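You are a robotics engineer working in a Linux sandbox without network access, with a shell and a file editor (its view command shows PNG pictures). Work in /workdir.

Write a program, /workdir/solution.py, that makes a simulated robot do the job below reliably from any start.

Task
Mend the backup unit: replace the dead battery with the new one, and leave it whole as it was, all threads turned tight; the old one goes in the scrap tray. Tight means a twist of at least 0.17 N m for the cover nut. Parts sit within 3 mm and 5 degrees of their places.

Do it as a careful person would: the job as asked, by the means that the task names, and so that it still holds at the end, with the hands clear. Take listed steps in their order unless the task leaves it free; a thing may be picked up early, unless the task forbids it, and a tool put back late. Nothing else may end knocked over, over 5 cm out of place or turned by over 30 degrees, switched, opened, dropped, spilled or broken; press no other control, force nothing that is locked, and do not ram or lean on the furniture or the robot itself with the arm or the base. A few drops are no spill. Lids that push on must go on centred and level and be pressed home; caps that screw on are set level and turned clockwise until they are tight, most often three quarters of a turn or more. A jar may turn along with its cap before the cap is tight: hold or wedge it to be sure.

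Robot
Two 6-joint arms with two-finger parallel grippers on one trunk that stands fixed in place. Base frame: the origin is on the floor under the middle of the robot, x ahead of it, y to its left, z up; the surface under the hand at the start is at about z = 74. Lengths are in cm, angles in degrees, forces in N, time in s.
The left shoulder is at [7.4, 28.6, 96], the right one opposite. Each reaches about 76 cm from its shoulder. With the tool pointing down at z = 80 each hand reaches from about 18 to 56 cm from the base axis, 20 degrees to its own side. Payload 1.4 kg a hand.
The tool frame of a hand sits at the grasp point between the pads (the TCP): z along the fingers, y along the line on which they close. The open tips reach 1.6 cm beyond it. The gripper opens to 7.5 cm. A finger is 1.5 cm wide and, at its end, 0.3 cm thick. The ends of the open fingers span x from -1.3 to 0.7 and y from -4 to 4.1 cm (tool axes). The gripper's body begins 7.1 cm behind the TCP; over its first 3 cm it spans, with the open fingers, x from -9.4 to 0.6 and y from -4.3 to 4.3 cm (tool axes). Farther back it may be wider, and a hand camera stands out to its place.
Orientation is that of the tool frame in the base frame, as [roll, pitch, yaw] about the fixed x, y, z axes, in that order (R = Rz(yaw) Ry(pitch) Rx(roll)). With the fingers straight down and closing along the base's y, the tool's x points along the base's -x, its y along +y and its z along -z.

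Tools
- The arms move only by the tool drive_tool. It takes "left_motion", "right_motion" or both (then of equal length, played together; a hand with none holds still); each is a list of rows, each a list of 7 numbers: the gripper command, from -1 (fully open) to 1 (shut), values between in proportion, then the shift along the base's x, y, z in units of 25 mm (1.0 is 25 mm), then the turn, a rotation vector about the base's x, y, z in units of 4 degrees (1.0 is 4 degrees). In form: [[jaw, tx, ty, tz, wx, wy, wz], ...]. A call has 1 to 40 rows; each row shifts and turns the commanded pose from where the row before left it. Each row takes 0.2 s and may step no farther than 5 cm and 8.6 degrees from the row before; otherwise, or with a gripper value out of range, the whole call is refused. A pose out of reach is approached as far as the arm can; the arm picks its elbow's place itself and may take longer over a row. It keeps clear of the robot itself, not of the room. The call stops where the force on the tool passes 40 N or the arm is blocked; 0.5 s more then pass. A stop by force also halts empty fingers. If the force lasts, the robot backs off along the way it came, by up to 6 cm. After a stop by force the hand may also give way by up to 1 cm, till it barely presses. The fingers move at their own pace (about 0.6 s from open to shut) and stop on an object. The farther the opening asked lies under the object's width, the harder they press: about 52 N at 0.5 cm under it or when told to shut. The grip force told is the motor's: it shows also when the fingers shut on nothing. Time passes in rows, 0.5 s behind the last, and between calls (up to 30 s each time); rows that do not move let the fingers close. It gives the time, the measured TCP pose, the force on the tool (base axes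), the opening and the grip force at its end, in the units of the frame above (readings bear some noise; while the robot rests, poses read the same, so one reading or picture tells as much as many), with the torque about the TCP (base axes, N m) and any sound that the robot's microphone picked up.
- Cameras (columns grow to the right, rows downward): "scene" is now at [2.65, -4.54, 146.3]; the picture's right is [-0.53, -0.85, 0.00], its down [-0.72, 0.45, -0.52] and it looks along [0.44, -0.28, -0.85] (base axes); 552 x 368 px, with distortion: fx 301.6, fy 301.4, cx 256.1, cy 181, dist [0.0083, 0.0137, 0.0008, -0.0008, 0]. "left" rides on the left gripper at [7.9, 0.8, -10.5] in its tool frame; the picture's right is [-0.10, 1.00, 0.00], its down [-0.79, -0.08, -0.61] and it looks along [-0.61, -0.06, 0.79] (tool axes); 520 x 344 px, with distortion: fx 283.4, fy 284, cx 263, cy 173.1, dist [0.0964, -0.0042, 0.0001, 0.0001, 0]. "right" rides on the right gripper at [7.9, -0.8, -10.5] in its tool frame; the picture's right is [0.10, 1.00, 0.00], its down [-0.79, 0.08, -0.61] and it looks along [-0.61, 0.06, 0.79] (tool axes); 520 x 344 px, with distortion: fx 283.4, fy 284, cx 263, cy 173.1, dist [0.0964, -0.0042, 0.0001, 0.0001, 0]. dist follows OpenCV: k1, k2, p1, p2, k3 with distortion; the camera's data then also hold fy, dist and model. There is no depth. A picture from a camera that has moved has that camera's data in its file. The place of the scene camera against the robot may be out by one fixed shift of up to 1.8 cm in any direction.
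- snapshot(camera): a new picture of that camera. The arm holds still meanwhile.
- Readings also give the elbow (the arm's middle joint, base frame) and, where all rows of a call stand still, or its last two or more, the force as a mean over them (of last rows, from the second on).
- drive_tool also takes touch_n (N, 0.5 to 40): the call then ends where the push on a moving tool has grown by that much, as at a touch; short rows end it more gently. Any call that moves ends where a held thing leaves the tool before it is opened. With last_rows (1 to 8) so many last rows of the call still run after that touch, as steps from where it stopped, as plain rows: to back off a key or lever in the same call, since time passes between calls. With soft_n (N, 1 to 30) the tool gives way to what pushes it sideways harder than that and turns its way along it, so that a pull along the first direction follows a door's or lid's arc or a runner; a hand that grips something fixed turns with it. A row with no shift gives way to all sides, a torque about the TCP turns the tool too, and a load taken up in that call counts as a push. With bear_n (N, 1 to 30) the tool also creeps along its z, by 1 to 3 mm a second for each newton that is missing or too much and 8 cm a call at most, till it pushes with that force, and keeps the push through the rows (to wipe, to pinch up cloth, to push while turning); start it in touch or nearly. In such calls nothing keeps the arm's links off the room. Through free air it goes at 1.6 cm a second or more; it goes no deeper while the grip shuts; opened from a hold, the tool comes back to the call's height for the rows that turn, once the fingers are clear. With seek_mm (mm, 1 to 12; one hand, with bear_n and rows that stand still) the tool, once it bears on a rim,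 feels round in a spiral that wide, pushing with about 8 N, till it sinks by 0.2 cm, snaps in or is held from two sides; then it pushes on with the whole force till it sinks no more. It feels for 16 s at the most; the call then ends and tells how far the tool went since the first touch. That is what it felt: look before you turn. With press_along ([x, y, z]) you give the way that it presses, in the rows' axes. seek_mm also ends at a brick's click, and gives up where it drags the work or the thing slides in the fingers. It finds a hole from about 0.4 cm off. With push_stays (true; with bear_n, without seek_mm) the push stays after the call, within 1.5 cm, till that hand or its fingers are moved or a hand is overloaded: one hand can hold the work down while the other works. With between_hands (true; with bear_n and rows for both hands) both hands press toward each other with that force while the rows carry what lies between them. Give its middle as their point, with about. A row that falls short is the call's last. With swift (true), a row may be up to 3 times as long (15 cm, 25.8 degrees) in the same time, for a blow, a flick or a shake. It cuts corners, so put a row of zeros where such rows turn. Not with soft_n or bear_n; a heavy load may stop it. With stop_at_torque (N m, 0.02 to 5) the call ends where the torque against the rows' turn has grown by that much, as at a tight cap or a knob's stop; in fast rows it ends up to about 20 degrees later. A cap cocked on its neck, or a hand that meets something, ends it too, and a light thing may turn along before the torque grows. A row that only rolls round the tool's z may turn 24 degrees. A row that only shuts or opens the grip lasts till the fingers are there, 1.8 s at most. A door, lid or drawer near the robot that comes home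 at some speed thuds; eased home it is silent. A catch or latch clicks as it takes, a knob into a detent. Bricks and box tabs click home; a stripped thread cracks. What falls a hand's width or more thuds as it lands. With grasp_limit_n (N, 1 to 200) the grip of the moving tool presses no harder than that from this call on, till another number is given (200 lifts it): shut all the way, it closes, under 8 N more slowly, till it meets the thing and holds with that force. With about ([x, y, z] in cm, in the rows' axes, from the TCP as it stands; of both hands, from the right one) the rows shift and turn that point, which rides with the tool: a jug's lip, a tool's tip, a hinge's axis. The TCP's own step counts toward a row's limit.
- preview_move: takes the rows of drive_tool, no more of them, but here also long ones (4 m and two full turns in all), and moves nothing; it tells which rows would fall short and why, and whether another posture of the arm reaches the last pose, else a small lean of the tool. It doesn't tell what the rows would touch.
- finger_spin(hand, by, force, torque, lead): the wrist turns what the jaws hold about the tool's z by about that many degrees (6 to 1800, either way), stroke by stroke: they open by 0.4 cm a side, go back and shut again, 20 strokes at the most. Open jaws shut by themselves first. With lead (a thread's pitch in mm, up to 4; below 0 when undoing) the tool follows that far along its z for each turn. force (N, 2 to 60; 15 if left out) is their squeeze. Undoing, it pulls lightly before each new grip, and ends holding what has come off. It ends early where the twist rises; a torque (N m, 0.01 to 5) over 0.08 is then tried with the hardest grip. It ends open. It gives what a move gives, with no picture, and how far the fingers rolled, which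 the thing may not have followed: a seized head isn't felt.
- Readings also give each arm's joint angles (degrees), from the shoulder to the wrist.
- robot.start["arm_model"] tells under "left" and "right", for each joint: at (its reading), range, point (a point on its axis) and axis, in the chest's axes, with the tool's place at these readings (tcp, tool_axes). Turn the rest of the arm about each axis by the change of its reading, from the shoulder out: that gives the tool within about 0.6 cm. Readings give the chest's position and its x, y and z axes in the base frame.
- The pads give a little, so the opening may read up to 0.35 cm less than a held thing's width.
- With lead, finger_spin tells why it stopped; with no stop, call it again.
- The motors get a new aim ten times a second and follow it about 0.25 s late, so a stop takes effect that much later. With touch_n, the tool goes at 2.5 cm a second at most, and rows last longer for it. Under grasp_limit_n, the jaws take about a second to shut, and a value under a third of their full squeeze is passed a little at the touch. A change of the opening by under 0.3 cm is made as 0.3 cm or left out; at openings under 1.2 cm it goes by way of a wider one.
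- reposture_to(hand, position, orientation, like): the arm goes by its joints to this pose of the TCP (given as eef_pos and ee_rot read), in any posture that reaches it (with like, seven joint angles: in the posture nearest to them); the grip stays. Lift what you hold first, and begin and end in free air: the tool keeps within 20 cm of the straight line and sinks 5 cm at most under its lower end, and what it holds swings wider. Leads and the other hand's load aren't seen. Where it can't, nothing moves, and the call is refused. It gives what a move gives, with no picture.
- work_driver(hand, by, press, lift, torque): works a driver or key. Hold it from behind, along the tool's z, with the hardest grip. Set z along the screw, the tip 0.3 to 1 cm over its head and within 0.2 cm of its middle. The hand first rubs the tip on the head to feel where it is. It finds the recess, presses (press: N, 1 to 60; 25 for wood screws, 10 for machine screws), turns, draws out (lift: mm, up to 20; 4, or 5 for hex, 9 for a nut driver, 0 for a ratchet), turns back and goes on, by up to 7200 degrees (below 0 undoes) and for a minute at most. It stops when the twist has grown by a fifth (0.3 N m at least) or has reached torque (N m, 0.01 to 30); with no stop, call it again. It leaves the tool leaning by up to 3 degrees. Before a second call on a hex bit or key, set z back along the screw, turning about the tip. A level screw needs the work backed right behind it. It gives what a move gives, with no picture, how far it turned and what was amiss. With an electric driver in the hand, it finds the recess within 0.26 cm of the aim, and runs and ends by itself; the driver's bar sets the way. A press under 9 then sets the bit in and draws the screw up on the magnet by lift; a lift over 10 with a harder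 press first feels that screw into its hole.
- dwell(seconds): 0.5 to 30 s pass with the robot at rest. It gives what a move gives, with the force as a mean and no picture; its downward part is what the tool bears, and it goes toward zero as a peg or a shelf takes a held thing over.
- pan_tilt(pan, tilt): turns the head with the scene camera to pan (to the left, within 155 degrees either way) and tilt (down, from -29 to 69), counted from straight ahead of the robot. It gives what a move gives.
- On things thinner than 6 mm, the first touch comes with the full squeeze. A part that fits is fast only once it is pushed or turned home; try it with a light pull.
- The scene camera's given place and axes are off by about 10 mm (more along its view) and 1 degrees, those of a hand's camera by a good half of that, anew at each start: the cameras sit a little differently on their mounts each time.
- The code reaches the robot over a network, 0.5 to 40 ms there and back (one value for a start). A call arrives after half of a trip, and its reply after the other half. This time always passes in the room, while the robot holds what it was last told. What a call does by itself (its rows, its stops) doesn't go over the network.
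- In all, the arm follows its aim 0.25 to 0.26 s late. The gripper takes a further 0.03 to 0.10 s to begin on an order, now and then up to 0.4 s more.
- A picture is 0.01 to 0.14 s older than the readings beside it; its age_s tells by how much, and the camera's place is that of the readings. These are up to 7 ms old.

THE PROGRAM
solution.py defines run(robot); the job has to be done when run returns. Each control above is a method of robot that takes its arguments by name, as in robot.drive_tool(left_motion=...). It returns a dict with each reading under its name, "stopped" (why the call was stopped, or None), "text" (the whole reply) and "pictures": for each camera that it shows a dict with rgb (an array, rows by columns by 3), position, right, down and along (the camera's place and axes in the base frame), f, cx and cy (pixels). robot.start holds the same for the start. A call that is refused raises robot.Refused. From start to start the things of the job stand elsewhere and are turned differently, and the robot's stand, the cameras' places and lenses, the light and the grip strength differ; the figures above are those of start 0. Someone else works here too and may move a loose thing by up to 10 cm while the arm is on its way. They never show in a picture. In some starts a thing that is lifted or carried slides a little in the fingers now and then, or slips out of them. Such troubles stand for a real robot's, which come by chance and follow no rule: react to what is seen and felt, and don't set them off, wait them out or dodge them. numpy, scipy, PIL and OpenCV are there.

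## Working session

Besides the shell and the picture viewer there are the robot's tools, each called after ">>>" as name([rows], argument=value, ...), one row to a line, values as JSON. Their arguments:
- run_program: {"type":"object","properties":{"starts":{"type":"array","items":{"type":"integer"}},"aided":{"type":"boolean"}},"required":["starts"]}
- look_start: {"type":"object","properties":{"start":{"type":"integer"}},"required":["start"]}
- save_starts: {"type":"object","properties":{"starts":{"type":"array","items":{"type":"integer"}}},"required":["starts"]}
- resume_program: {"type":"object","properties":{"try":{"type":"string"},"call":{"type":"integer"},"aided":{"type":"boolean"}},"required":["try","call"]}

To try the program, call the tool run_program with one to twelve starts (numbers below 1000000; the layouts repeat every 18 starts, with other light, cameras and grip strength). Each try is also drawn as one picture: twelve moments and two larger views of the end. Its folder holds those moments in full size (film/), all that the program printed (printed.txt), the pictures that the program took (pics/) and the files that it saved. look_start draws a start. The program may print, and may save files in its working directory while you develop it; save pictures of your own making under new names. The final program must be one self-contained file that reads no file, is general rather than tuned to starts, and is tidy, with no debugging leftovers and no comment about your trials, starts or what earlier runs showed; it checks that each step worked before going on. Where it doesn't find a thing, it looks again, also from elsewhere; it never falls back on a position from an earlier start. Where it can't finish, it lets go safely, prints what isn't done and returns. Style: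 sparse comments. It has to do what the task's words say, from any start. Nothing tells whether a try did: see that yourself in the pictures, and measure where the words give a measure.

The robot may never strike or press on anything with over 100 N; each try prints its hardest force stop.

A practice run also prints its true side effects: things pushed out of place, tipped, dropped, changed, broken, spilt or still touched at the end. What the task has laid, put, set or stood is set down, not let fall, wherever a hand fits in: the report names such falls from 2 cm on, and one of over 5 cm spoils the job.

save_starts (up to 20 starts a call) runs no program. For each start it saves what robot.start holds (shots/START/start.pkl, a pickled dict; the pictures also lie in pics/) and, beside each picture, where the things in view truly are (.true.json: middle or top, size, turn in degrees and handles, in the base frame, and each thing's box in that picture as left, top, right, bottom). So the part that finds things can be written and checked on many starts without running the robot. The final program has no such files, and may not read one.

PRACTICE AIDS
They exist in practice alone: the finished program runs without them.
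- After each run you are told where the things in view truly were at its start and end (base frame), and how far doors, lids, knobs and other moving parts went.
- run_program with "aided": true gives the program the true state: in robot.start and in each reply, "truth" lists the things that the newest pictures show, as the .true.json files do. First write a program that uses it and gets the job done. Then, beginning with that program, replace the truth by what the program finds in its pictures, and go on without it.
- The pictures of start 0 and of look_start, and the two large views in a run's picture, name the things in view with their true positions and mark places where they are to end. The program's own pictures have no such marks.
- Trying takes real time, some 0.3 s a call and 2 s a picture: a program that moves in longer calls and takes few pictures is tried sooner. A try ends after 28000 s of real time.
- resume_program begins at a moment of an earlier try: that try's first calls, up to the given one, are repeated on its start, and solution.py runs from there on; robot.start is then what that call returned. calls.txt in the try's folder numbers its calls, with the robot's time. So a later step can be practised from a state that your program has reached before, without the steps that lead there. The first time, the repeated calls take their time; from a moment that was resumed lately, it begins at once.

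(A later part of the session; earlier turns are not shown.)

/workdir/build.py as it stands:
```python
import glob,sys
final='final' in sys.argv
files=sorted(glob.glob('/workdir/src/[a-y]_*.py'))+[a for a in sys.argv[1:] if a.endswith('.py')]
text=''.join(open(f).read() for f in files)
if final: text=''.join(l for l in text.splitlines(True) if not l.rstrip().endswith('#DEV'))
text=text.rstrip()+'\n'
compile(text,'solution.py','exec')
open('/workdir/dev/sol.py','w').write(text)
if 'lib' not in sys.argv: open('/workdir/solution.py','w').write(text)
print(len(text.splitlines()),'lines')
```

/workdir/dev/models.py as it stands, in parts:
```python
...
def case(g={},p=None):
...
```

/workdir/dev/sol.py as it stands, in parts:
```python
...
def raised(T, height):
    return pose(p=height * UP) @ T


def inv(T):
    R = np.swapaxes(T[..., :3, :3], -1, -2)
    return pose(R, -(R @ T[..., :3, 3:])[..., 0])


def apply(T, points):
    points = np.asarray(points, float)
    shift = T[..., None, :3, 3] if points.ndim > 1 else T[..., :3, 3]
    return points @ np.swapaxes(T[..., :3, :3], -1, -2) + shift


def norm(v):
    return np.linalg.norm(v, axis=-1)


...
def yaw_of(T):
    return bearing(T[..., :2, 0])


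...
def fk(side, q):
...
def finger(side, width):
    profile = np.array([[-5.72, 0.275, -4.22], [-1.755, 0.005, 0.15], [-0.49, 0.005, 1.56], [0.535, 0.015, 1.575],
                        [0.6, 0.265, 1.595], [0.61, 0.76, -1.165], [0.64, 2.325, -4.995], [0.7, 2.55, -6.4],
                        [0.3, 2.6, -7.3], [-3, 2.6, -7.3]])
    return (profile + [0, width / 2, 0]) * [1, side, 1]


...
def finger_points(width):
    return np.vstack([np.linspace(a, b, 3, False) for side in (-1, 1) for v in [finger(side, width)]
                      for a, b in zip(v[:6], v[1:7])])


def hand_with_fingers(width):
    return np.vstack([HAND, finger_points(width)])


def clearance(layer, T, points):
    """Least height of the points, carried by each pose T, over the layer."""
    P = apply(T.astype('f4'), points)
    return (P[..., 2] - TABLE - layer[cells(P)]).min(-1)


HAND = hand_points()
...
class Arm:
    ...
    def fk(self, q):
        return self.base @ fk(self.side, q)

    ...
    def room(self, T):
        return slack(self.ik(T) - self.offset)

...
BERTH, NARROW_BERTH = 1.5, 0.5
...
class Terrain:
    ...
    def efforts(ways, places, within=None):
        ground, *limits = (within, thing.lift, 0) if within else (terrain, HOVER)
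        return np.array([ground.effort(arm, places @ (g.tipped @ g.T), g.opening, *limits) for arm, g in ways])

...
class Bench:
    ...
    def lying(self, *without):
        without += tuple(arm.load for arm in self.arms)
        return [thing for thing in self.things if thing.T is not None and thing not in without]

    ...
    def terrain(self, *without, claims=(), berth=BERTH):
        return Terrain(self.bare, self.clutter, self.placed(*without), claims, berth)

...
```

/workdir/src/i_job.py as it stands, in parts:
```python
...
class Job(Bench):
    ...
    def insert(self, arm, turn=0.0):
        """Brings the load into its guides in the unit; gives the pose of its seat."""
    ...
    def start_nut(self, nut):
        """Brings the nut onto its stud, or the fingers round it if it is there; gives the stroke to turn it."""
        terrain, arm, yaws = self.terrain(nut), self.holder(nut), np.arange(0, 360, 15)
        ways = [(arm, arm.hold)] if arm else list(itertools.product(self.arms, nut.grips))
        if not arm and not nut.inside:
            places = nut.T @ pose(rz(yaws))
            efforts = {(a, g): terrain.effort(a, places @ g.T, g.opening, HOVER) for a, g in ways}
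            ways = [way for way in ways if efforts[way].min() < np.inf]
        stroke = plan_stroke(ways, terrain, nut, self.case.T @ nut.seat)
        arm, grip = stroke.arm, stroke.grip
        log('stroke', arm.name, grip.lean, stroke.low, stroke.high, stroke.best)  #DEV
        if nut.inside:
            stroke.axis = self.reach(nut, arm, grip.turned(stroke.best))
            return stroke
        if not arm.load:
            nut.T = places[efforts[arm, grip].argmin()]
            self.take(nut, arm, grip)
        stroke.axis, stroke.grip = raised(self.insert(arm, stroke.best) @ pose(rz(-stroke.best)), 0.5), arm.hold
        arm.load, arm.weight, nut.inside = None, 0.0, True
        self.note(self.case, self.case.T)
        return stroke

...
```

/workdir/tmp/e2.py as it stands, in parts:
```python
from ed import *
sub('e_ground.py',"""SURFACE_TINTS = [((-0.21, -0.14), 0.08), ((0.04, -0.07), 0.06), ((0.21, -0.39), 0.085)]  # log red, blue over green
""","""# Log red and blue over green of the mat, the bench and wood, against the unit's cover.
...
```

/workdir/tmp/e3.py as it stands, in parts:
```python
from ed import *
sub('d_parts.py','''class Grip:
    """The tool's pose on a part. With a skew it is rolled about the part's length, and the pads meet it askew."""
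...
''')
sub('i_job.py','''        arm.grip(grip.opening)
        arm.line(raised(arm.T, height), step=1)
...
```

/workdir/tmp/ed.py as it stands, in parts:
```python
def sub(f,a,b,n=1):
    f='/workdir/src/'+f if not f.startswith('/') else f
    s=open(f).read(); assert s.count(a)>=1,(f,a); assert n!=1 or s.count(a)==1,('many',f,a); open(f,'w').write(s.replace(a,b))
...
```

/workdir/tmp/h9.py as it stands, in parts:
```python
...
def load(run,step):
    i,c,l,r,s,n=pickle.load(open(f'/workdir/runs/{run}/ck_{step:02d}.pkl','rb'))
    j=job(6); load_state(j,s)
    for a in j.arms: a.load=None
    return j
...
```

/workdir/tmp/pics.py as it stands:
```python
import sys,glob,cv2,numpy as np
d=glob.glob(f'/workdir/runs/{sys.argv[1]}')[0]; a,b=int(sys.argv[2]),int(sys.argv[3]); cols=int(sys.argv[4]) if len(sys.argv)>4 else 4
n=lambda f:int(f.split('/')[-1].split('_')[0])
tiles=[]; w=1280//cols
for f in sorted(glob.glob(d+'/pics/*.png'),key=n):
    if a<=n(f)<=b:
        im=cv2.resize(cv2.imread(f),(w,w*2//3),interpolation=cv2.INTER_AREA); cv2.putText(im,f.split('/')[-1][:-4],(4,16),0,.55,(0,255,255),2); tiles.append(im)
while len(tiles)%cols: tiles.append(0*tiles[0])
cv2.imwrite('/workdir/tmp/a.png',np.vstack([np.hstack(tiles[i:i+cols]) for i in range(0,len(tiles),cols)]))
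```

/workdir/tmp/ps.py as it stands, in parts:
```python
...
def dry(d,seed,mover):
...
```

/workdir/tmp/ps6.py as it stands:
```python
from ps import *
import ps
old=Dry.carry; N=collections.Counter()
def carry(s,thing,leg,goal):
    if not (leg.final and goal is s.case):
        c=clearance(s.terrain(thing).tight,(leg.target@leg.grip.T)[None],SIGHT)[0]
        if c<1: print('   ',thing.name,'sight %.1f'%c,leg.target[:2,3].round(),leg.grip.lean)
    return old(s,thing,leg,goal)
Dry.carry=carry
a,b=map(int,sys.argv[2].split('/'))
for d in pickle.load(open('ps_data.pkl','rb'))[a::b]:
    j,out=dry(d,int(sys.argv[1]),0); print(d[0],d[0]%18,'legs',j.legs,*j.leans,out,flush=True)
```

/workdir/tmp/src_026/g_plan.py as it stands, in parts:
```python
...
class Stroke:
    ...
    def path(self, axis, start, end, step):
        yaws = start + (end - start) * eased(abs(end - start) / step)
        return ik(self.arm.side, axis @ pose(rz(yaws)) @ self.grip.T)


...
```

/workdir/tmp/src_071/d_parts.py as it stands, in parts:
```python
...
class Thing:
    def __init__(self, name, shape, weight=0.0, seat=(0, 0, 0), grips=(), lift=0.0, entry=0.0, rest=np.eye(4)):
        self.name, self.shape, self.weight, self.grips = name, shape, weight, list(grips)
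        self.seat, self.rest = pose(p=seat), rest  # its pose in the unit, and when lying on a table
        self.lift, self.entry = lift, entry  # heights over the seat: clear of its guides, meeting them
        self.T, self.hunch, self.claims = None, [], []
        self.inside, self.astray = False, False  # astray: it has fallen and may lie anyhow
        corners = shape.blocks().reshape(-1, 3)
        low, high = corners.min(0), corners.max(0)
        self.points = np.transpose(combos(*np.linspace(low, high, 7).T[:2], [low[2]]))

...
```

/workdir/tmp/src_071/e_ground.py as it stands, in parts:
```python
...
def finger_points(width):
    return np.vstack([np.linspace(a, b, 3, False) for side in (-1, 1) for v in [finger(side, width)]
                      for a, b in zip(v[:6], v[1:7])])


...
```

```bash
cd /workdir; grep -n "=== STEP" runs/073_start1011/log.txt; sed -n '/=== STEP 10/,$p' runs/073_start1011/log.txt | cut -c1-175 | head -120
```

```text
2:266 500 === STEP 5 take off the clamp bar cpu 1
22:284 525 === STEP 6 take off the contact bridge cpu 3
39:299 548 === STEP 7 put the dead battery in the scrap tray cpu 5
73:332 607 === STEP 8 fit the new battery cpu 11
102:359 646 === STEP 9 fit the contact bridge cpu 15
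131:385 683 === STEP 10 fit the clamp bar cpu 19
171:418 726 === STEP 11 fit the cover cpu 23
198:445 764 === STEP 12 tighten the left nut cpu 27
385 683 === STEP 10 fit the clamp bar cpu 19
385 683 route clamp bar l x0.0 yaw90 lean24/0 ->(49,17,-73) c5.3
387 686 travel left 2 2 [ 14.  67.  41.  51. 102.  28.] miss [ 0.12 -0.43  0.85 -0.81 -0.09 -0.01]
388 686 snap 28 left
388 686 see clamp bar 0.40 fit 1.00 14 like 0.86 [-0.01  0.2   0.    0.05  0.02 -0.3 ] err [ 0.06  0.07 -0.01 -0.21]
388 686 see clamp bar 1.50 fit 1.00 14 like 0.86 [-0.    0.2   0.    0.03  0.01 -0.5 ] err [ 0.06  0.07 -0.01 -0.41]
389 689 travel left 2 0 [11. 40. 70. 50. 89. -3.] miss [ 0.   -0.01 -0.14 -0.15  0.15  0.35]
390 689 snap 29 left
390 689 see clamp bar 0.40 fit 1.00 77 like 0.82 [-0.06  0.05  0.    0.04  0.08  0.06] err [ 0.   -0.08 -0.01  0.14]
391 691 travel left 0 2 [ 14.  67.  41.  51. 102.  28.] miss [-0.07  0.36 -1.36  1.12 -0.27 -0.28]
392 693 reach clamp bar [ 0.08  0.01  0.05  0.15 -0.15  0.36]
393 695 closed 5.51 [-0.05  0.01 -0.17  0.18  0.19 -0.07]
394 697 lift clamp bar [-0.04  0.16 -0.01  0.36  0.15  0.06] [-0.7  0.9 -2.8]
395 697 snap 30 left
395 697 gauge clamp bar fit 0.76 176 in tool [-0.24 -0.01 -0.15 -0.01  0.35 -0.17] width 5.51 [123.64 109.02 107.88]
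396 700 travel left 3 1 [ 19.  31.  89.  40. 104.  34.] miss [-0.06 -0.2  -0.37  0.22 -0.13 -0.04]
397 700 snap 31 left
397 700 gauge clamp bar fit 0.76 217 in tool [ 0.01 -0.   -0.   -0.06 -0.06 -0.06] width 5.51 [143.69 125.37 125.33]
397 700 see backup unit 0.40 fit 0.64 740 like 0.73 [-0.03  0.01 -0.04 -0.29 -0.03 -0.15] err [-0.02 -0.    0.01 -0.93]
399 702 snap 32 left
399 702 gauge clamp bar fit 0.76 217 in tool [ 0.01 -0.   -0.    0.   -0.1   0.01] width 5.51 [140.02 121.75 121.74]
399 702 see backup unit 0.40 fit 0.62 751 like 0.73 [ 0.01 -0.01 -0.   -0.36  0.09  0.16] err [-0.    0.03  0.05 -0.76]
400 704 nudged [-0.13 -0.02  4.22  0.19  0.29  0.06]
401 705 nudged [ 0.01 -0.07  4.27 -0.13 -0.06  0.07]
402 706 nudged [ 0.02 -0.07  4.31 -0.19 -0.13  0.18]
403 706 nudged [ 0.04  0.03  4.43  0.08 -0.3   0.05]
403 706 above clamp bar 0 (0, 0) [ 0.04  0.03  4.43  0.08 -0.3   0.05]
404 708 landed [-0.26  0.2   3.83  0.37  0.45 -0.17] [ 1.8 -1.1  5.7]
405 711 rubbed [-0.    0.04  3.88  0.17 -0.24 -0.05] [ 5.6 -1.4  1.7]
407 713 nudged [ 0.11 -0.04  4.71 -0.07  0.3  -0.07]
408 714 nudged [ 0.1  -0.04  4.71 -0.06  0.32 -0.07]
409 715 nudged [ 0.06 -0.03  4.55  0.01  0.52 -0.07]
410 716 nudged [ 0.01 -0.01  4.36  0.09  0.75 -0.07]
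410 716 above clamp bar 1 (0, 0) [ 0.01 -0.01  4.36  0.09  0.75 -0.07]
411 717 landed [-0.02  0.01  3.25  0.25  0.56 -0.06] [0.6 0.2 2.7]
413 721 press clamp bar 3 [-0.09 -0.1  -0.04  0.2   0.19 -0.21] [ 6.6 -2.   1.3]
414 722 press clamp bar 6 [-0.13 -0.02 -0.14  0.2   0.19 -0.13] [ 2.7 -1.9  4.3]
418 726 snap 33 left
418 726 see backup unit 0.40 fit 0.63 1020 like 0.74 [ 0.01 -0.1  -0.01 -0.15  0.01 -0.1 ] err [ 0.01 -0.06  0.04 -0.86]
418 726 seat clamp bar 0.81 [-0.04 -0.02 -0.01  2.36  0.55  0.13]
418 726 === STEP 11 fit the cover cpu 23
418 726 route cover l x0.0 yaw-0 lean48/0 ->(52,18,-73) c8.3
419 731 travel left 1 0 [  4.  34.  88.  36.  46. -60.] miss [ 0.08  0.29 -0.3  -0.07 -0.02  0.04]
420 731 snap 34 left
420 731 see backup unit 0.40 fit 0.70 282 like 0.79 [-0.09  0.14  0.16  0.77  0.24 -0.12] err [-0.06  0.02  0.21 -0.98]
422 736 travel left 0 1 [  5.  69.  37.  27. 104.  14.] miss [ 0.08 -0.18  0.36 -0.62 -0.09 -0.14]
423 736 snap 35 left
423 736 see cover 0.40 fit 0.97 324 like 0.76 [-0.1   0.    0.13  0.06 -0.23 -0.07] err [ 0.06 -0.07  0.11 -0.07]
428 741 reach cover [ 0.08  0.04  0.31 -0.03 -0.92 -0.35]
429 742 closed 1.56 [-0.1  -0.05 -0.16  0.09  0.67  0.35]
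430 745 lift cover [-0.26  0.17 -0.39  0.29  0.45  0.09] [-1.6 -0.9 -4.1]
431 745 snap 36 left
431 745 gauge cover fit 0.86 294 in tool [-0.32 -0.02 -0.17  0.4  -0.96  0.15] width 1.56 [212.67 183.1  183.98]
432 750 travel left 2 3 [  4.  32.  85.  42.  47. -60.] miss [-0.1   0.29 -0.4   0.48 -0.65 -0.16]
433 750 snap 37 left
433 750 gauge cover fit 0.87 289 in tool [-0.    0.01  0.   -0.04  0.02 -0.12] width 1.56 [222.58 193.56 193.55]
435 752 snap 38 left
435 752 gauge cover fit 0.87 287 in tool [ 0.01 -0.01  0.    0.14 -0.04  0.2 ] width 1.56 [223.   192.48 193.98]
436 754 nudged [-0.18  0.06  1.62 -0.06  0.69 -0.17]
437 755 nudged [ 0.02 -0.01  1.73  0.18  0.32  0.02]
437 755 above cover 0 (0, 0) [ 0.02 -0.01  1.73  0.18  0.32  0.02]
438 756 landed [-0.11 -0.    0.79  0.14  0.45  0.22] [-0.3 -0.8  1.2]
440 759 press cover 3 [ 0.01  0.02 -0.02 -0.01  0.08 -0.05] [ 0.6 -1.   4. ]
441 760 press cover 6 [-0.03  0.03 -0.1  -0.01  0.16  0.07] [4.5 0.  2.8]
445 764 snap 39 left
445 764 see backup unit 0.40 fit 0.99 336 like 0.85 [-0.04 -0.07  0.   -0.11  0.    0.18] err [-0.1  -0.05  0.05 -0.81]
445 764 seat cover 0.99 [-0.    0.    0.   -0.   -0.01 -0.  ]
445 764 === STEP 12 tighten the left nut cpu 27
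445 764 stroke left 15 -45 170 65
447 768 travel left 1 4 [ -3.  30. 109.  28.  83. -26.] miss [ 0.01 -0.11  0.06 -0.13  0.07  0.19]
448 768 snap 40 left
448 768 see left nut 0.40 fit 0.96 76 like 0.91 [-0.02  0.06 -0.01  0.03  0.05 -0.  ] err [ 0.04  0.16 -0.02 -6.55]
452 775 reach left nut [-0.42 -0.17 -0.97  0.11  0.98 -0.18]
453 776 TROUBLE the fingers are held off the left nut
453 776 stroke left 15 -45 170 65
455 778 travel left 1 1 [ -3.  30. 109.  28.  83. -26.] miss [ 0.19 -0.25  0.44 -0.32  0.2   0.27]
456 778 snap 41 left
456 778 see left nut 0.40 fit 0.95 76 like 0.91 [ 0.   -0.02  0.02  0.03  0.03 -0.01] err [ 0.04  0.14  0.01 -6.5 ]
460 784 reach left nut [-0.09  0.03 -1.05 -0.04  0.52  0.31]
461 786 TROUBLE the fingers are held off the left nut
461 786 stroke left 15 -45 170 65
463 788 travel left 1 1 [ -3.  30. 109.  28.  83. -26.] miss [-0.06 -0.04  0.28 -0.21 -0.01 -0.06]
464 788 snap 42 left
464 788 see left nut 0.40 fit 0.95 76 like 0.91 [ 0.02 -0.02 -0.    0.03  0.05  0.01] err [ 0.06  0.11 -0.01 -6.5 ]
468 794 reach left nut [-0.09  0.   -1.05  0.04  0.14  0.19]
469 795 TROUBLE the fingers are held off the left nut
469 795 stroke left 15 -45 170 65
471 797 travel left 1 1 [ -3.  30. 109.  28.  83. -26.] miss [ 0.13  0.31 -0.34  0.42 -0.04 -0.07]
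472 797 snap 43 left
472 797 see left nut 0.40 fit 0.95 76 like 0.91 [ 0.02  0.06  0.02  0.02  0.02 -0.  ] err [ 0.08  0.17  0.02 -6.54]
476 803 reach left nut [-0.27 -0.04 -0.95  0.2   0.8  -0.12]
477 804 TROUBLE the fingers are held off the left nut
477 804 stroke left 15 -45 170 65
479 806 travel left 1 1 [ -3.  30. 109.  28.  83. -26.] miss [ 0.16 -0.08  0.48 -0.28  0.14  0.3 ]
480 806 snap 44 left
480 806 see left nut 0.40 fit 0.95 76 like 0.91 [-0.02  0.03  0.01  0.04  0.03 -0.01] err [ 0.06  0.2   0.   -6.52]
484 812 reach left nut [-0.3  -0.03 -0.92  0.06  1.04  0.08]
485 813 TROUBLE the fingers are held off the left nut
485 813 stroke left 15 -45 170 65
487 816 travel left 1 1 [ -3.  30. 109.  28.  83. -26.] miss [ 0.21  0.28  0.51 -0.78  0.11 -0.13]
488 816 snap 45 left
488 816 see left nut 0.40 fit 0.95 76 like 0.91 [-0.   -0.02  0.    0.05  0.03 -0.  ] err [ 0.06  0.18 -0.   -6.47]
492 822 reach left nut [-0.43 -0.04 -0.97  0.03  1.33 -0.07]
493 823 TROUBLE the fingers are held off the left nut
494 826 travel left 1 0 [-55.  -5.  92.  75.  90.   0.] miss [ 0.48 -0.13  0.34  0.02 -0.45  0.6 ]
```

```bash
cd /workdir; ls runs/073_start1011 | grep -v "snap\|ck_"; ls runs/073_start1011/film runs/073_start1011/pics | tail -32 | tr '\n' ' '; cat tmp/h9.py; sed -n 1,200p dev/hooks.py | grep -n "def keep" -A12 | head -50; grep -n "left nut" runs/072_start1011/log.txt | tail -8 | cut -c1-170
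```

```text
calls.txt
film
film.png
log.txt
marks000.pkl
marks001.pkl
marks002.pkl
marks003.pkl
marks004.pkl
marks005.pkl
marks006.pkl
marks007.pkl
marks008.pkl
marks009.pkl
marks010.pkl
marks011.pkl
marks012.pkl
marks013.pkl
marks014.pkl
marks015.pkl
marks017.pkl
marks018.pkl
marks019.pkl
marks020.pkl
marks021.pkl
marks022.pkl
marks023.pkl
marks024.pkl
marks025.pkl
marks026.pkl
marks027.pkl
marks028.pkl
marks029.pkl
marks030.pkl
marks031.pkl
marks032.pkl
marks033.pkl
marks034.pkl
marks035.pkl
marks036.pkl
marks037.pkl
marks038.pkl
marks039.pkl
marks040.pkl
marks041.pkl
marks042.pkl
marks043.pkl
marks044.pkl
marks045.pkl
moves3.pkl
pics
printed.txt
solution.py
tracks.pkl
443_left.json 443_left.png 445_left.json 445_left.png 448_left.json 448_left.png 467_left.json 467_left.png 469_left.json 469_left.png 472_left.json 472_left.png 481_left.json 481_left.png 483_left.json 483_left.png 485_left.json 485_left.png 495_left.json 495_left.png 498_left.json 498_left.png 506_left.json 506_left.png 515_left.json 515_left.png 523_left.json 523_left.png 531_left.json 531_left.png 539_left.json 539_left.png from off import *
import hooks
def load(run,step):
    i,c,l,r,s,n=pickle.load(open(f'/workdir/runs/{run}/ck_{step:02d}.pkl','rb'))
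    j=job(6); load_state(j,s)
    for a in j.arms: a.load=None
    return j
if __name__=='__main__':
    j=load('064_start150',11)
    print(j.cover.T[:3,3],yaw_of(j.cover.T))
    T=standing(65.01,4.4,-121.7)
    for T in (j.cover.T,T):
      ter=j.terrain(j.cover)
      for arm in j.arms:
        for yaw in (0,90,180,270):
            out=[]
            for lean in (32,40,48,56,64):
                g=Grip((0,0,6.6),yaw,lean,6.3 if yaw%180 else 1.55); U=(T@g.T)[None]; S=(j.case.T@j.cover.seat@g.T)[None]
                out.append('%d: %.0f/%.0f c%.1f seat %.0f'%(lean,arm.room(U)[0],arm.room(raised(U,4))[0],ter.crowding(U,g.opening)[0],min(arm.room(S)[0],arm.room(raised(S,7))[0])))
            print(arm.name,yaw,' | '.join(out))
7:def keep(name, obj):
8-    with open(name+'.pkl','ab') as f: pickle.dump(obj,f)
9-def note_call(r):
10-    DEV['calls']+=1; DEV['clock']=r.get('clock',DEV['clock']); DEV['truth']=r.get('truth',DEV['truth'])
11:def keep_view(v, cam, r, **k):
12-    v.n=DEV['n']; v.cam=cam
13-    pickle.dump(dict(cam=cam,pic=v.picture,camera=v.camera,hidden=np.packbits(v.hidden),truth=DEV['truth'],r={a:b for a,b in r.items() if a not in('pictures','truth','text','arm_model')},**k),open('snap%03d.pkl'%DEV['n'],'wb'))
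14-    log('snap',DEV['n'],cam); DEV['n']+=1
15:def keep_marks(v):
16-    if hasattr(v,'n') and hasattr(v,'marks'): pickle.dump(v.marks,open('marks%03d.pkl'%v.n,'wb'))
17-NAMES={'backup unit':'backup unit case','left nut':'cover nut','right nut':'cover nut','cover':'backup unit cover'}
18-def error(name,T,shape):
19-    best=None
20-    for t in DEV['truth'] or []:
21-        if t['name']==NAMES.get(name,name):
22-            P=shape.blocks().reshape(-1,3); c=(P.min(0)+P.max(0))/2
23-            if name=='backup unit': c[2]=4.95
24-            if 'top' in t: c[2]=.4
25-            d=np.r_[T[:3,:3]@c+T[:3,3]-t.get('centre',t.get('top')),(np.degrees(np.arctan2(T[1,0],T[0,0]))-t['yaw']+180)%360-180]
26-            if best is None or np.abs(d[:3]).sum()<np.abs(best[:3]).sum(): best=d
27-    return best
--
52:def keep_track(view,job,kind,thing,T,spread,others,frame,match):
53-    keep_marks(view)
54-    names={id(t.shape):t.name for t in job.things}
55-    keep('tracks',dict(n=view.n,kind=kind,thing=thing.name,inside=[t.name for t in job.things if t.inside],T=T,spread=spread,others=[(names[id(s)],U) for s,U in others],frame=frame,out=match.T,fit=match.fit))
114:82 137 === STEP 2 take off the left nut cpu 26
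120:88 158 reach left nut [ 0.12 -0.01 -0.04  0.03 -0.35  0.1 ]
156:144 286 lift left nut [ 0.03 -0.01  0.04  0.1   0.32  0.01] [-2.9  0.1 -2.8]
158:145 286 gauge left nut fit 0.90 41 in tool [-0.11  0.    0.    0.01  0.21 -0.  ] width 2.24 [36.02 31.35 31.31]
159:145 286 route left nut l x-0.1 yaw-0 lean15/0 ->(44,32,-45) c6.1
162:147 292 gauge left nut fit 0.83 41 in tool [ 0.01  0.   -0.02  0.01 -0.12 -0.  ] width 2.24 [29.66 25.74 25.75]
163:149 296 put left nut 0.20 [-0.23 -0.03  0.72 -0.23  0.22 -0.15] [-2.8  3.1 11.2]
165:153 300 see left nut 0.40 fit 0.95 77 like 0.90 [ 0.2   0.14 -0.    0.02  0.06 -0.02] err [ 0.06  0.1  -0.01 53.44]
```

```bash
cd /workdir/tmp; python ../build.py lib >/dev/null; cat > h13.py <<'E'
from h9 import *
j=load('073_start1011',12)
M=[]
f=open('/workdir/runs/073_start1011/moves3.pkl','rb')
while True:
    try: M.append(pickle.load(f))
    except EOFError: break
a=j.arms[0]
for m in M:
    if 449<=m['call']<=452 or 457<=m['call']<=460:
        T=a.fk(m['raw']+a.offset); print(m['call'],T[:3,3].round(2),'F',m['F'],'M',m['M'],'w',m['width'])
    if m['call']==460: T0=T
P=apply(inv(j.case.T)@T0,hand_with_fingers(4.5)); Q=hand_with_fingers(4.5)
d=np.maximum(np.abs(P[:,:2])-[10,6.5],0); d=np.hypot(norm(d),np.maximum(P[:,2]-8.8,0))
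for k in np.argsort(d)[:6]: print(Q[k].round(1),P[k].round(1),d[k].round(2))
corner=apply(inv(T0)@j.case.T,[[-10,-6.5,8.8],[-10,6.5,8.8],[-10,-4,8.8],[-10,-2,8.8],[-10,0,8.8],[-7.2,-3.1,9.9]]); print(corner.round(1))
ter=j.terrain(j.nuts[0]); print(clearance(ter.wide,T0[None],HAND),clearance(ter.wider,T0[None],HAND))
E
python h13.py; cd ..; python tmp/pics.py 073_start1011 498 506 2
```

```text
449 [43.83 32.45 77.03] F [-1.8 -0.4  7.1] M [-0.28 -0.08  0.  ] w 4.45
450 [43.85 32.24 77.  ] F [-1.1  2.   7.9] M [-0.56 -0.33 -0.13] w 4.45
451 [43.84 32.23 76.99] F [-0.8  2.1  9.4] M [-0.52 -0.25 -0.05] w 4.45
452 [43.85 32.24 76.98] F [-1.1  2.9  8.7] M [-0.6  -0.39 -0.1 ] w 4.45
457 [43.51 32.17 77.08] F [-4.9  0.5  9.6] M [-0.5  -0.26 -0.03] w 4.45
458 [43.5  32.13 77.07] F [-3.5  1.6 10. ] M [-0.52 -0.31 -0.13] w 4.45
459 [43.51 32.14 77.07] F [-2.4  1.1  9.2] M [-0.54 -0.3  -0.18] w 4.45
460 [43.51 32.14 77.07] F [-3.9  2.4  9.4] M [-0.49 -0.32 -0.2 ] w 4.45
[-5.7 -2.5 -4.2] [-11.4  -2.2   8.6] 1.36
[-4.4 -2.4 -2.8] [-12.   -2.8   6.9] 2.02
[-5.4 -4.3 -7.1] [-10.7  -4.2  11.3] 2.62
[-3.1 -2.3 -1.3] [-12.7  -3.4   5.1] 2.67
[-3.4 -4.3 -7.1] [-12.   -5.7  10.8] 2.8
[-7.4 -4.3 -7.1] [-9.4 -2.8 11.9] 3.06
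[[ -3.5  -6.3  -5. ]
 [-13.    2.1  -2.3]
 [ -5.3  -4.7  -4.5]
 [ -6.8  -3.4  -4.1]
 [ -8.2  -2.1  -3.7]
 [ -8.   -6.2  -4.9]]
[1.63] [0.46]
```

View /workdir/tmp/a.png

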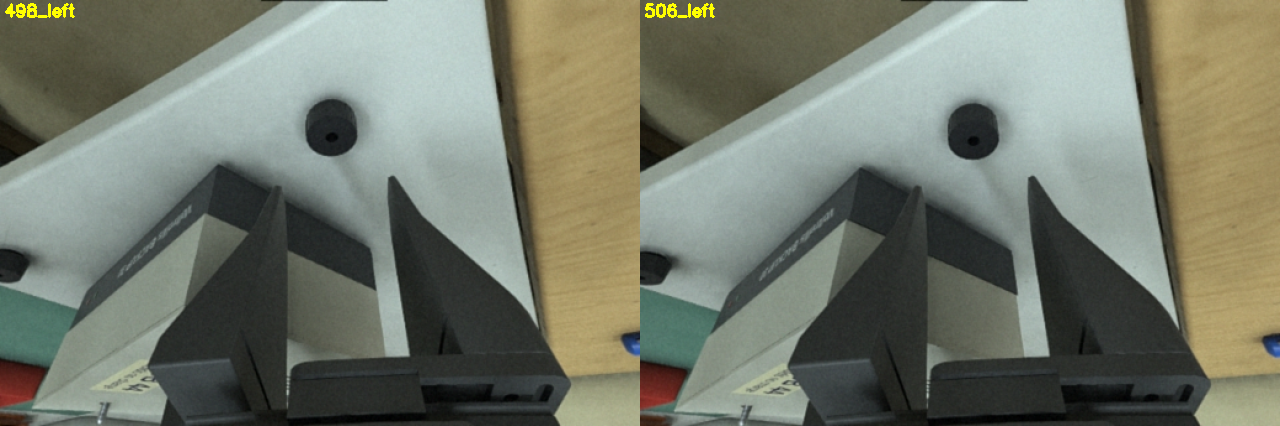

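```bash
cd /workdir; python - <<'E'
import sys; sys.path.insert(0,'tmp')
from ed import sub
sub('e_ground.py','''    return np.vstack([np.linspace(a, b, 3, False) for side in (-1, 1) for v in [finger(side, width)]
                      for a, b in zip(v[:6], v[1:7])])
''','''    profile = finger(1, width)
    back = np.array([(-3, 1.3, -1.6), (-5, 2, -3.2), (-3, 2.5, -4.8), (-6.5, 2.5, -4.5), (-7.5, 0.5, -4.8)])
    points = np.vstack([*np.linspace(profile[:6], profile[1:7], 3, False), back + [0, width / 2, 0]])
    return np.vstack([points, points * [1, -1, 1]])
''')
sub('d_parts.py','''        self.T, self.hunch, self.claims = None, [], []
''','''        self.T, self.hunch, self.claims, self.tried = None, [], [], []
''')
sub('i_job.py','''            nut.T = places[efforts[arm, grip].argmin()]
''','''            again = sum(places[:, :3, 0] @ way > 0.8 for way in nut.tried)
            nut.T = places[(efforts[arm, grip] + 10 * again).argmin()]
            nut.tried.append(nut.T[:3, 0])
''')
E
python build.py; cd tmp; grep -n "def load_state" -A22 ../dev/hooks.py | head -40;  (OMP_NUM_THREADS=1 python ps6.py 8 0/2 > p6a.txt 2>&1 &); OMP_NUM_THREADS=1 python ps6.py 8 1/2 > p6b.txt 2>&1; sleep 20; cat p6a.txt p6b.txt | grep -A1 "sight\|FAIL\|Error" | head -60; cat p6a.txt p6b.txt | grep -c legs
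```

```text
2166 lines
39:def load_state(job,s):
40-    s=dict(s)
41-    for a,d in zip(job.arms,s.pop('_arms')): a.__dict__.update(d)
42-    for t,d in zip(job.things,s.pop('_things')): t.__dict__.update(d)
43-    job.__dict__.update(s)
44-def restore(job,g):
45-    r=job.link.readings
46-    if r['clock']<1: return 0
47-    for f in sorted(glob.glob('/workdir/runs/*/ck_*.pkl'),reverse=True):
48-        i,c,l,rr,s,n=pickle.load(open(f,'rb'))
49-        if abs(c-r['clock'])<.15 and np.abs(np.r_[l,rr]-np.r_[r['left_eef_pos'],r['right_eef_pos']]).max()<.1:
50-            load_state(job,s); DEV['calls']=n; log('restored',f); return i
51-    raise RuntimeError('no checkpoint')
52-def keep_track(view,job,kind,thing,T,spread,others,frame,match):
53-    keep_marks(view)
54-    names={id(t.shape):t.name for t in job.things}
55-    keep('tracks',dict(n=view.n,kind=kind,thing=thing.name,inside=[t.name for t in job.things if t.inside],T=T,spread=spread,others=[(names[id(s)],U) for s,U in others],frame=frame,out=match.T,fit=match.fit))
122 14 legs 9 60 30 15 48 32 24 20 55 20 FAIL fit the contact bridge: there is no way to move the contact bridge 
130 4 legs 11 40 15 15 32 24 8 20 10 8 24 32 
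77
```

```bash
cd /workdir/tmp; cat > ps7.py <<'E'
from ps import *
import ps
D={d[0]:d for d in pickle.load(open('ps_data.pkl','rb'))}
j,out=dry(D[int(sys.argv[2])],int(sys.argv[1]),0); print(out)
for l in list(dict.fromkeys(ps.LOG))[:30]: print('  ',l[:150])
th=j.bridge
print([(t.name,t.T[:2,3].round(1),round(yaw_of(t.T))) for t in j.lying() if not t.inside])
for berth in (BERTH,NARROW_BERTH):
  ter=j.terrain(th,berth=berth); a=j.arms[0]
  for g in th.grips[:11]:
    T=(th.T@g.T)[None]; S=(j.case.T@th.seat@g.T)[None]
    print(g.lean,'room %.1f %.1f hand %.1f fingers %.1f seat room %.1f'%(a.room(T)[0],a.room(raised(T,4))[0],clearance(ter.wide,T,HAND)[0],clearance(ter.tight,T,finger_points(g.opening+1))[0],min(a.room(S)[0],a.room(raised(S,4))[0])))
E
OMP_NUM_THREADS=1 python ps7.py 8 122
```

```text
FAIL fit the contact bridge: there is no way to move the contact bridge 
   route new battery NONE
   route new battery r x3.0 yaw180 lean60/0 ->(52,0,165) c24.8 ; l x0.0 yaw180 lean20/0 ->(53,19,-111) c24.8
   route new battery l x0.0 yaw180 lean20/0 ->(53,19,-111) c3.8
   route dead battery l x0.0 yaw180 lean20/0 ->(56,38,165) c19.7 ; l x3.0 yaw180 lean55/0 ->(61,-16,152) c19.7
   route cover l x0.0 yaw90 lean48/0 ->(69,48,-60) c13.3
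   route left nut l x0.0 yaw-0 lean30/0 ->(51,50,30) c3.2
   route right nut l x0.0 yaw-0 lean15/0 ->(56,47,30) c4.9
   route clamp bar l x0.0 yaw90 lean32/0 ->(52,60,-75) c6.2
   route contact bridge l x0.0 yaw90 lean24/0 ->(75,28,-105) c10.6
   route dead battery l x0.0 yaw180 lean20/0 ->(56,36,165) c19.9 ; l x3.0 yaw180 lean55/0 ->(61,-16,152) c19.9
   route dead battery l x3.0 yaw180 lean55/0 ->(61,-16,152) c12.9
   route contact bridge NONE
   TROUBLE there is no way to move the contact bridge
[('backup unit', array([55.2, 18.1]), -111), ('scrap tray', array([ 63.4, -17.1]), -88), ('left nut', array([50.9, 49.4]), 44), ('right nut', array([55.3, 46.7]), 40), ('cover', array([68.9, 48.5]), -60), ('clamp bar', array([52.6, 60.4]), -76), ('contact bridge', array([74.9, 26.9]), -104), ('dead battery', array([ 61.7, -16.4]), 153)]
-24 room -84.4 -86.9 hand 7.0 fingers 2.1 seat room -94.5
-16 room -65.8 -68.2 hand 5.6 fingers 2.1 seat room -74.0
-8 room -48.2 -50.4 hand 4.1 fingers 2.1 seat room -52.8
0 room -31.9 -33.8 hand 2.5 fingers 2.1 seat room -35.8
8 room -17.3 -18.7 hand 0.5 fingers 2.2 seat room -20.6
16 room 12.7 10.4 hand -1.5 fingers 2.3 seat room 9.3
24 room 33.0 33.0 hand -3.6 fingers 2.4 seat room 36.8
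32 room 44.1 45.2 hand -5.6 fingers 2.6 seat room 53.4
40 room 47.4 52.9 hand -7.7 fingers 2.7 seat room 55.8
48 room 38.7 42.1 hand -9.8 fingers 2.9 seat room 56.2
56 room 26.0 28.7 hand -11.7 fingers 3.1 seat room 56.7
-24 room -84.4 -86.9 hand 9.8 fingers 2.1 seat room -94.5
-16 room -65.8 -68.2 hand 9.5 fingers 2.1 seat room -74.0
-8 room -48.2 -50.4 hand 8.7 fingers 2.1 seat room -52.8
0 room -31.9 -33.8 hand 7.1 fingers 2.1 seat room -35.8
8 room -17.3 -18.7 hand 1.8 fingers 2.2 seat room -20.6
16 room 12.7 10.4 hand -0.4 fingers 2.3 seat room 9.3
24 room 33.0 33.0 hand -3.0 fingers 2.4 seat room 36.8
32 room 44.1 45.2 hand -4.9 fingers 2.6 seat room 53.4
40 room 47.4 52.9 hand -3.1 fingers 2.7 seat room 55.8
48 room 38.7 42.1 hand -5.2 fingers 2.9 seat room 56.2
56 room 26.0 28.7 hand -7.1 fingers 3.1 seat room 56.7
```

>>> resume_program(try="073_start1011", call=179, aided=true)

```text
start 1011: the program crashed; ended at 347 s after 0 calls; force stops 0; side effects: ups nut1 is still touched; picture: runs/074_start1011/film.png
truly, at the start (base frame, cm): backup unit case middle [52.1, 17.9, 78.9], turned -73.0 degrees; new battery middle [70.9, -13.6, 76.8], turned -85.0 degrees; backup unit cover middle [52.1, 17.9, 81.5], turned -73.0 degrees; cover nut middle [47.0, 23.8, 83.6], turned -73.0 degrees; cover nut middle [51.3, 10.1, 83.6], turned -73.0 degrees; scrap tray middle [50.9, -23.6, 75.7], turned -93.0 degrees
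truly, at the end (base frame, cm): backup unit case middle [52.1, 17.9, 78.9], turned -72.0 degrees; new battery middle [44.7, -7.4, 76.8], turned -90.0 degrees; backup unit cover middle [52.1, 17.9, 81.5], turned -73.0 degrees; cover nut middle [43.4, 32.0, 74.8], turned -17.0 degrees; scrap tray top [50.9, -23.6, 74.4], turned -93.0 degrees; scrap tray middle [50.9, -23.6, 75.7], turned -93.0 degrees; backup unit leaflet middle [93.1, 0.0, 87.3], turned -84.0 degrees
Traceback (most recent call last):
  File "solution.py", line 2155, in run
    first = restore(job, globals())  #DEV
  File "/workdir/dev/hooks.py", line 51, in restore
    raise RuntimeError('no checkpoint')
RuntimeError: no checkpoint
```

```bash
cd /workdir; head -3 runs/073_start1011/calls.txt; grep -n " 76[34]\.[0-9] s" runs/073_start1011/calls.txt; ls runs | tail -2
```

```text
1 1.3 s pan_tilt
2 1.3 s snapshot
3 2.3 s drive_tool
444:444 763.5 s drive_tool
445:445 763.5 s snapshot
446:446 764.8 s drive_tool
073_start1011
074_start1011
```

>>> resume_program(try="073_start1011", call=445, aided=true)

```text
start 1011: the program ran to its end; ended at 1190 s after 206 calls; force stops 0; side effects: none; picture: runs/075_start1011/film.png
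truly, at the start (base frame, cm): backup unit case middle [52.1, 17.9, 78.9], turned -73.0 degrees; new battery middle [70.9, -13.6, 76.8], turned -85.0 degrees; backup unit cover middle [52.1, 17.9, 81.5], turned -73.0 degrees; cover nut middle [47.0, 23.8, 83.6], turned -73.0 degrees; cover nut middle [51.3, 10.1, 83.6], turned -73.0 degrees; scrap tray middle [50.9, -23.6, 75.7], turned -93.0 degrees
truly, at the end (base frame, cm): backup unit case middle [52.1, 17.9, 78.9], turned -72.0 degrees; backup unit cover middle [51.9, 17.9, 81.5], turned -72.0 degrees; cover nut middle [47.0, 23.8, 83.6], turned -127.0 degrees; cover nut middle [51.3, 10.1, 83.6], turned 155.0 degrees; dead battery middle [50.7, -23.7, 77.2], turned -2.0 degrees; scrap tray top [50.9, -23.6, 74.4], turned -93.0 degrees
The battery is replaced and the unit is closed.
```

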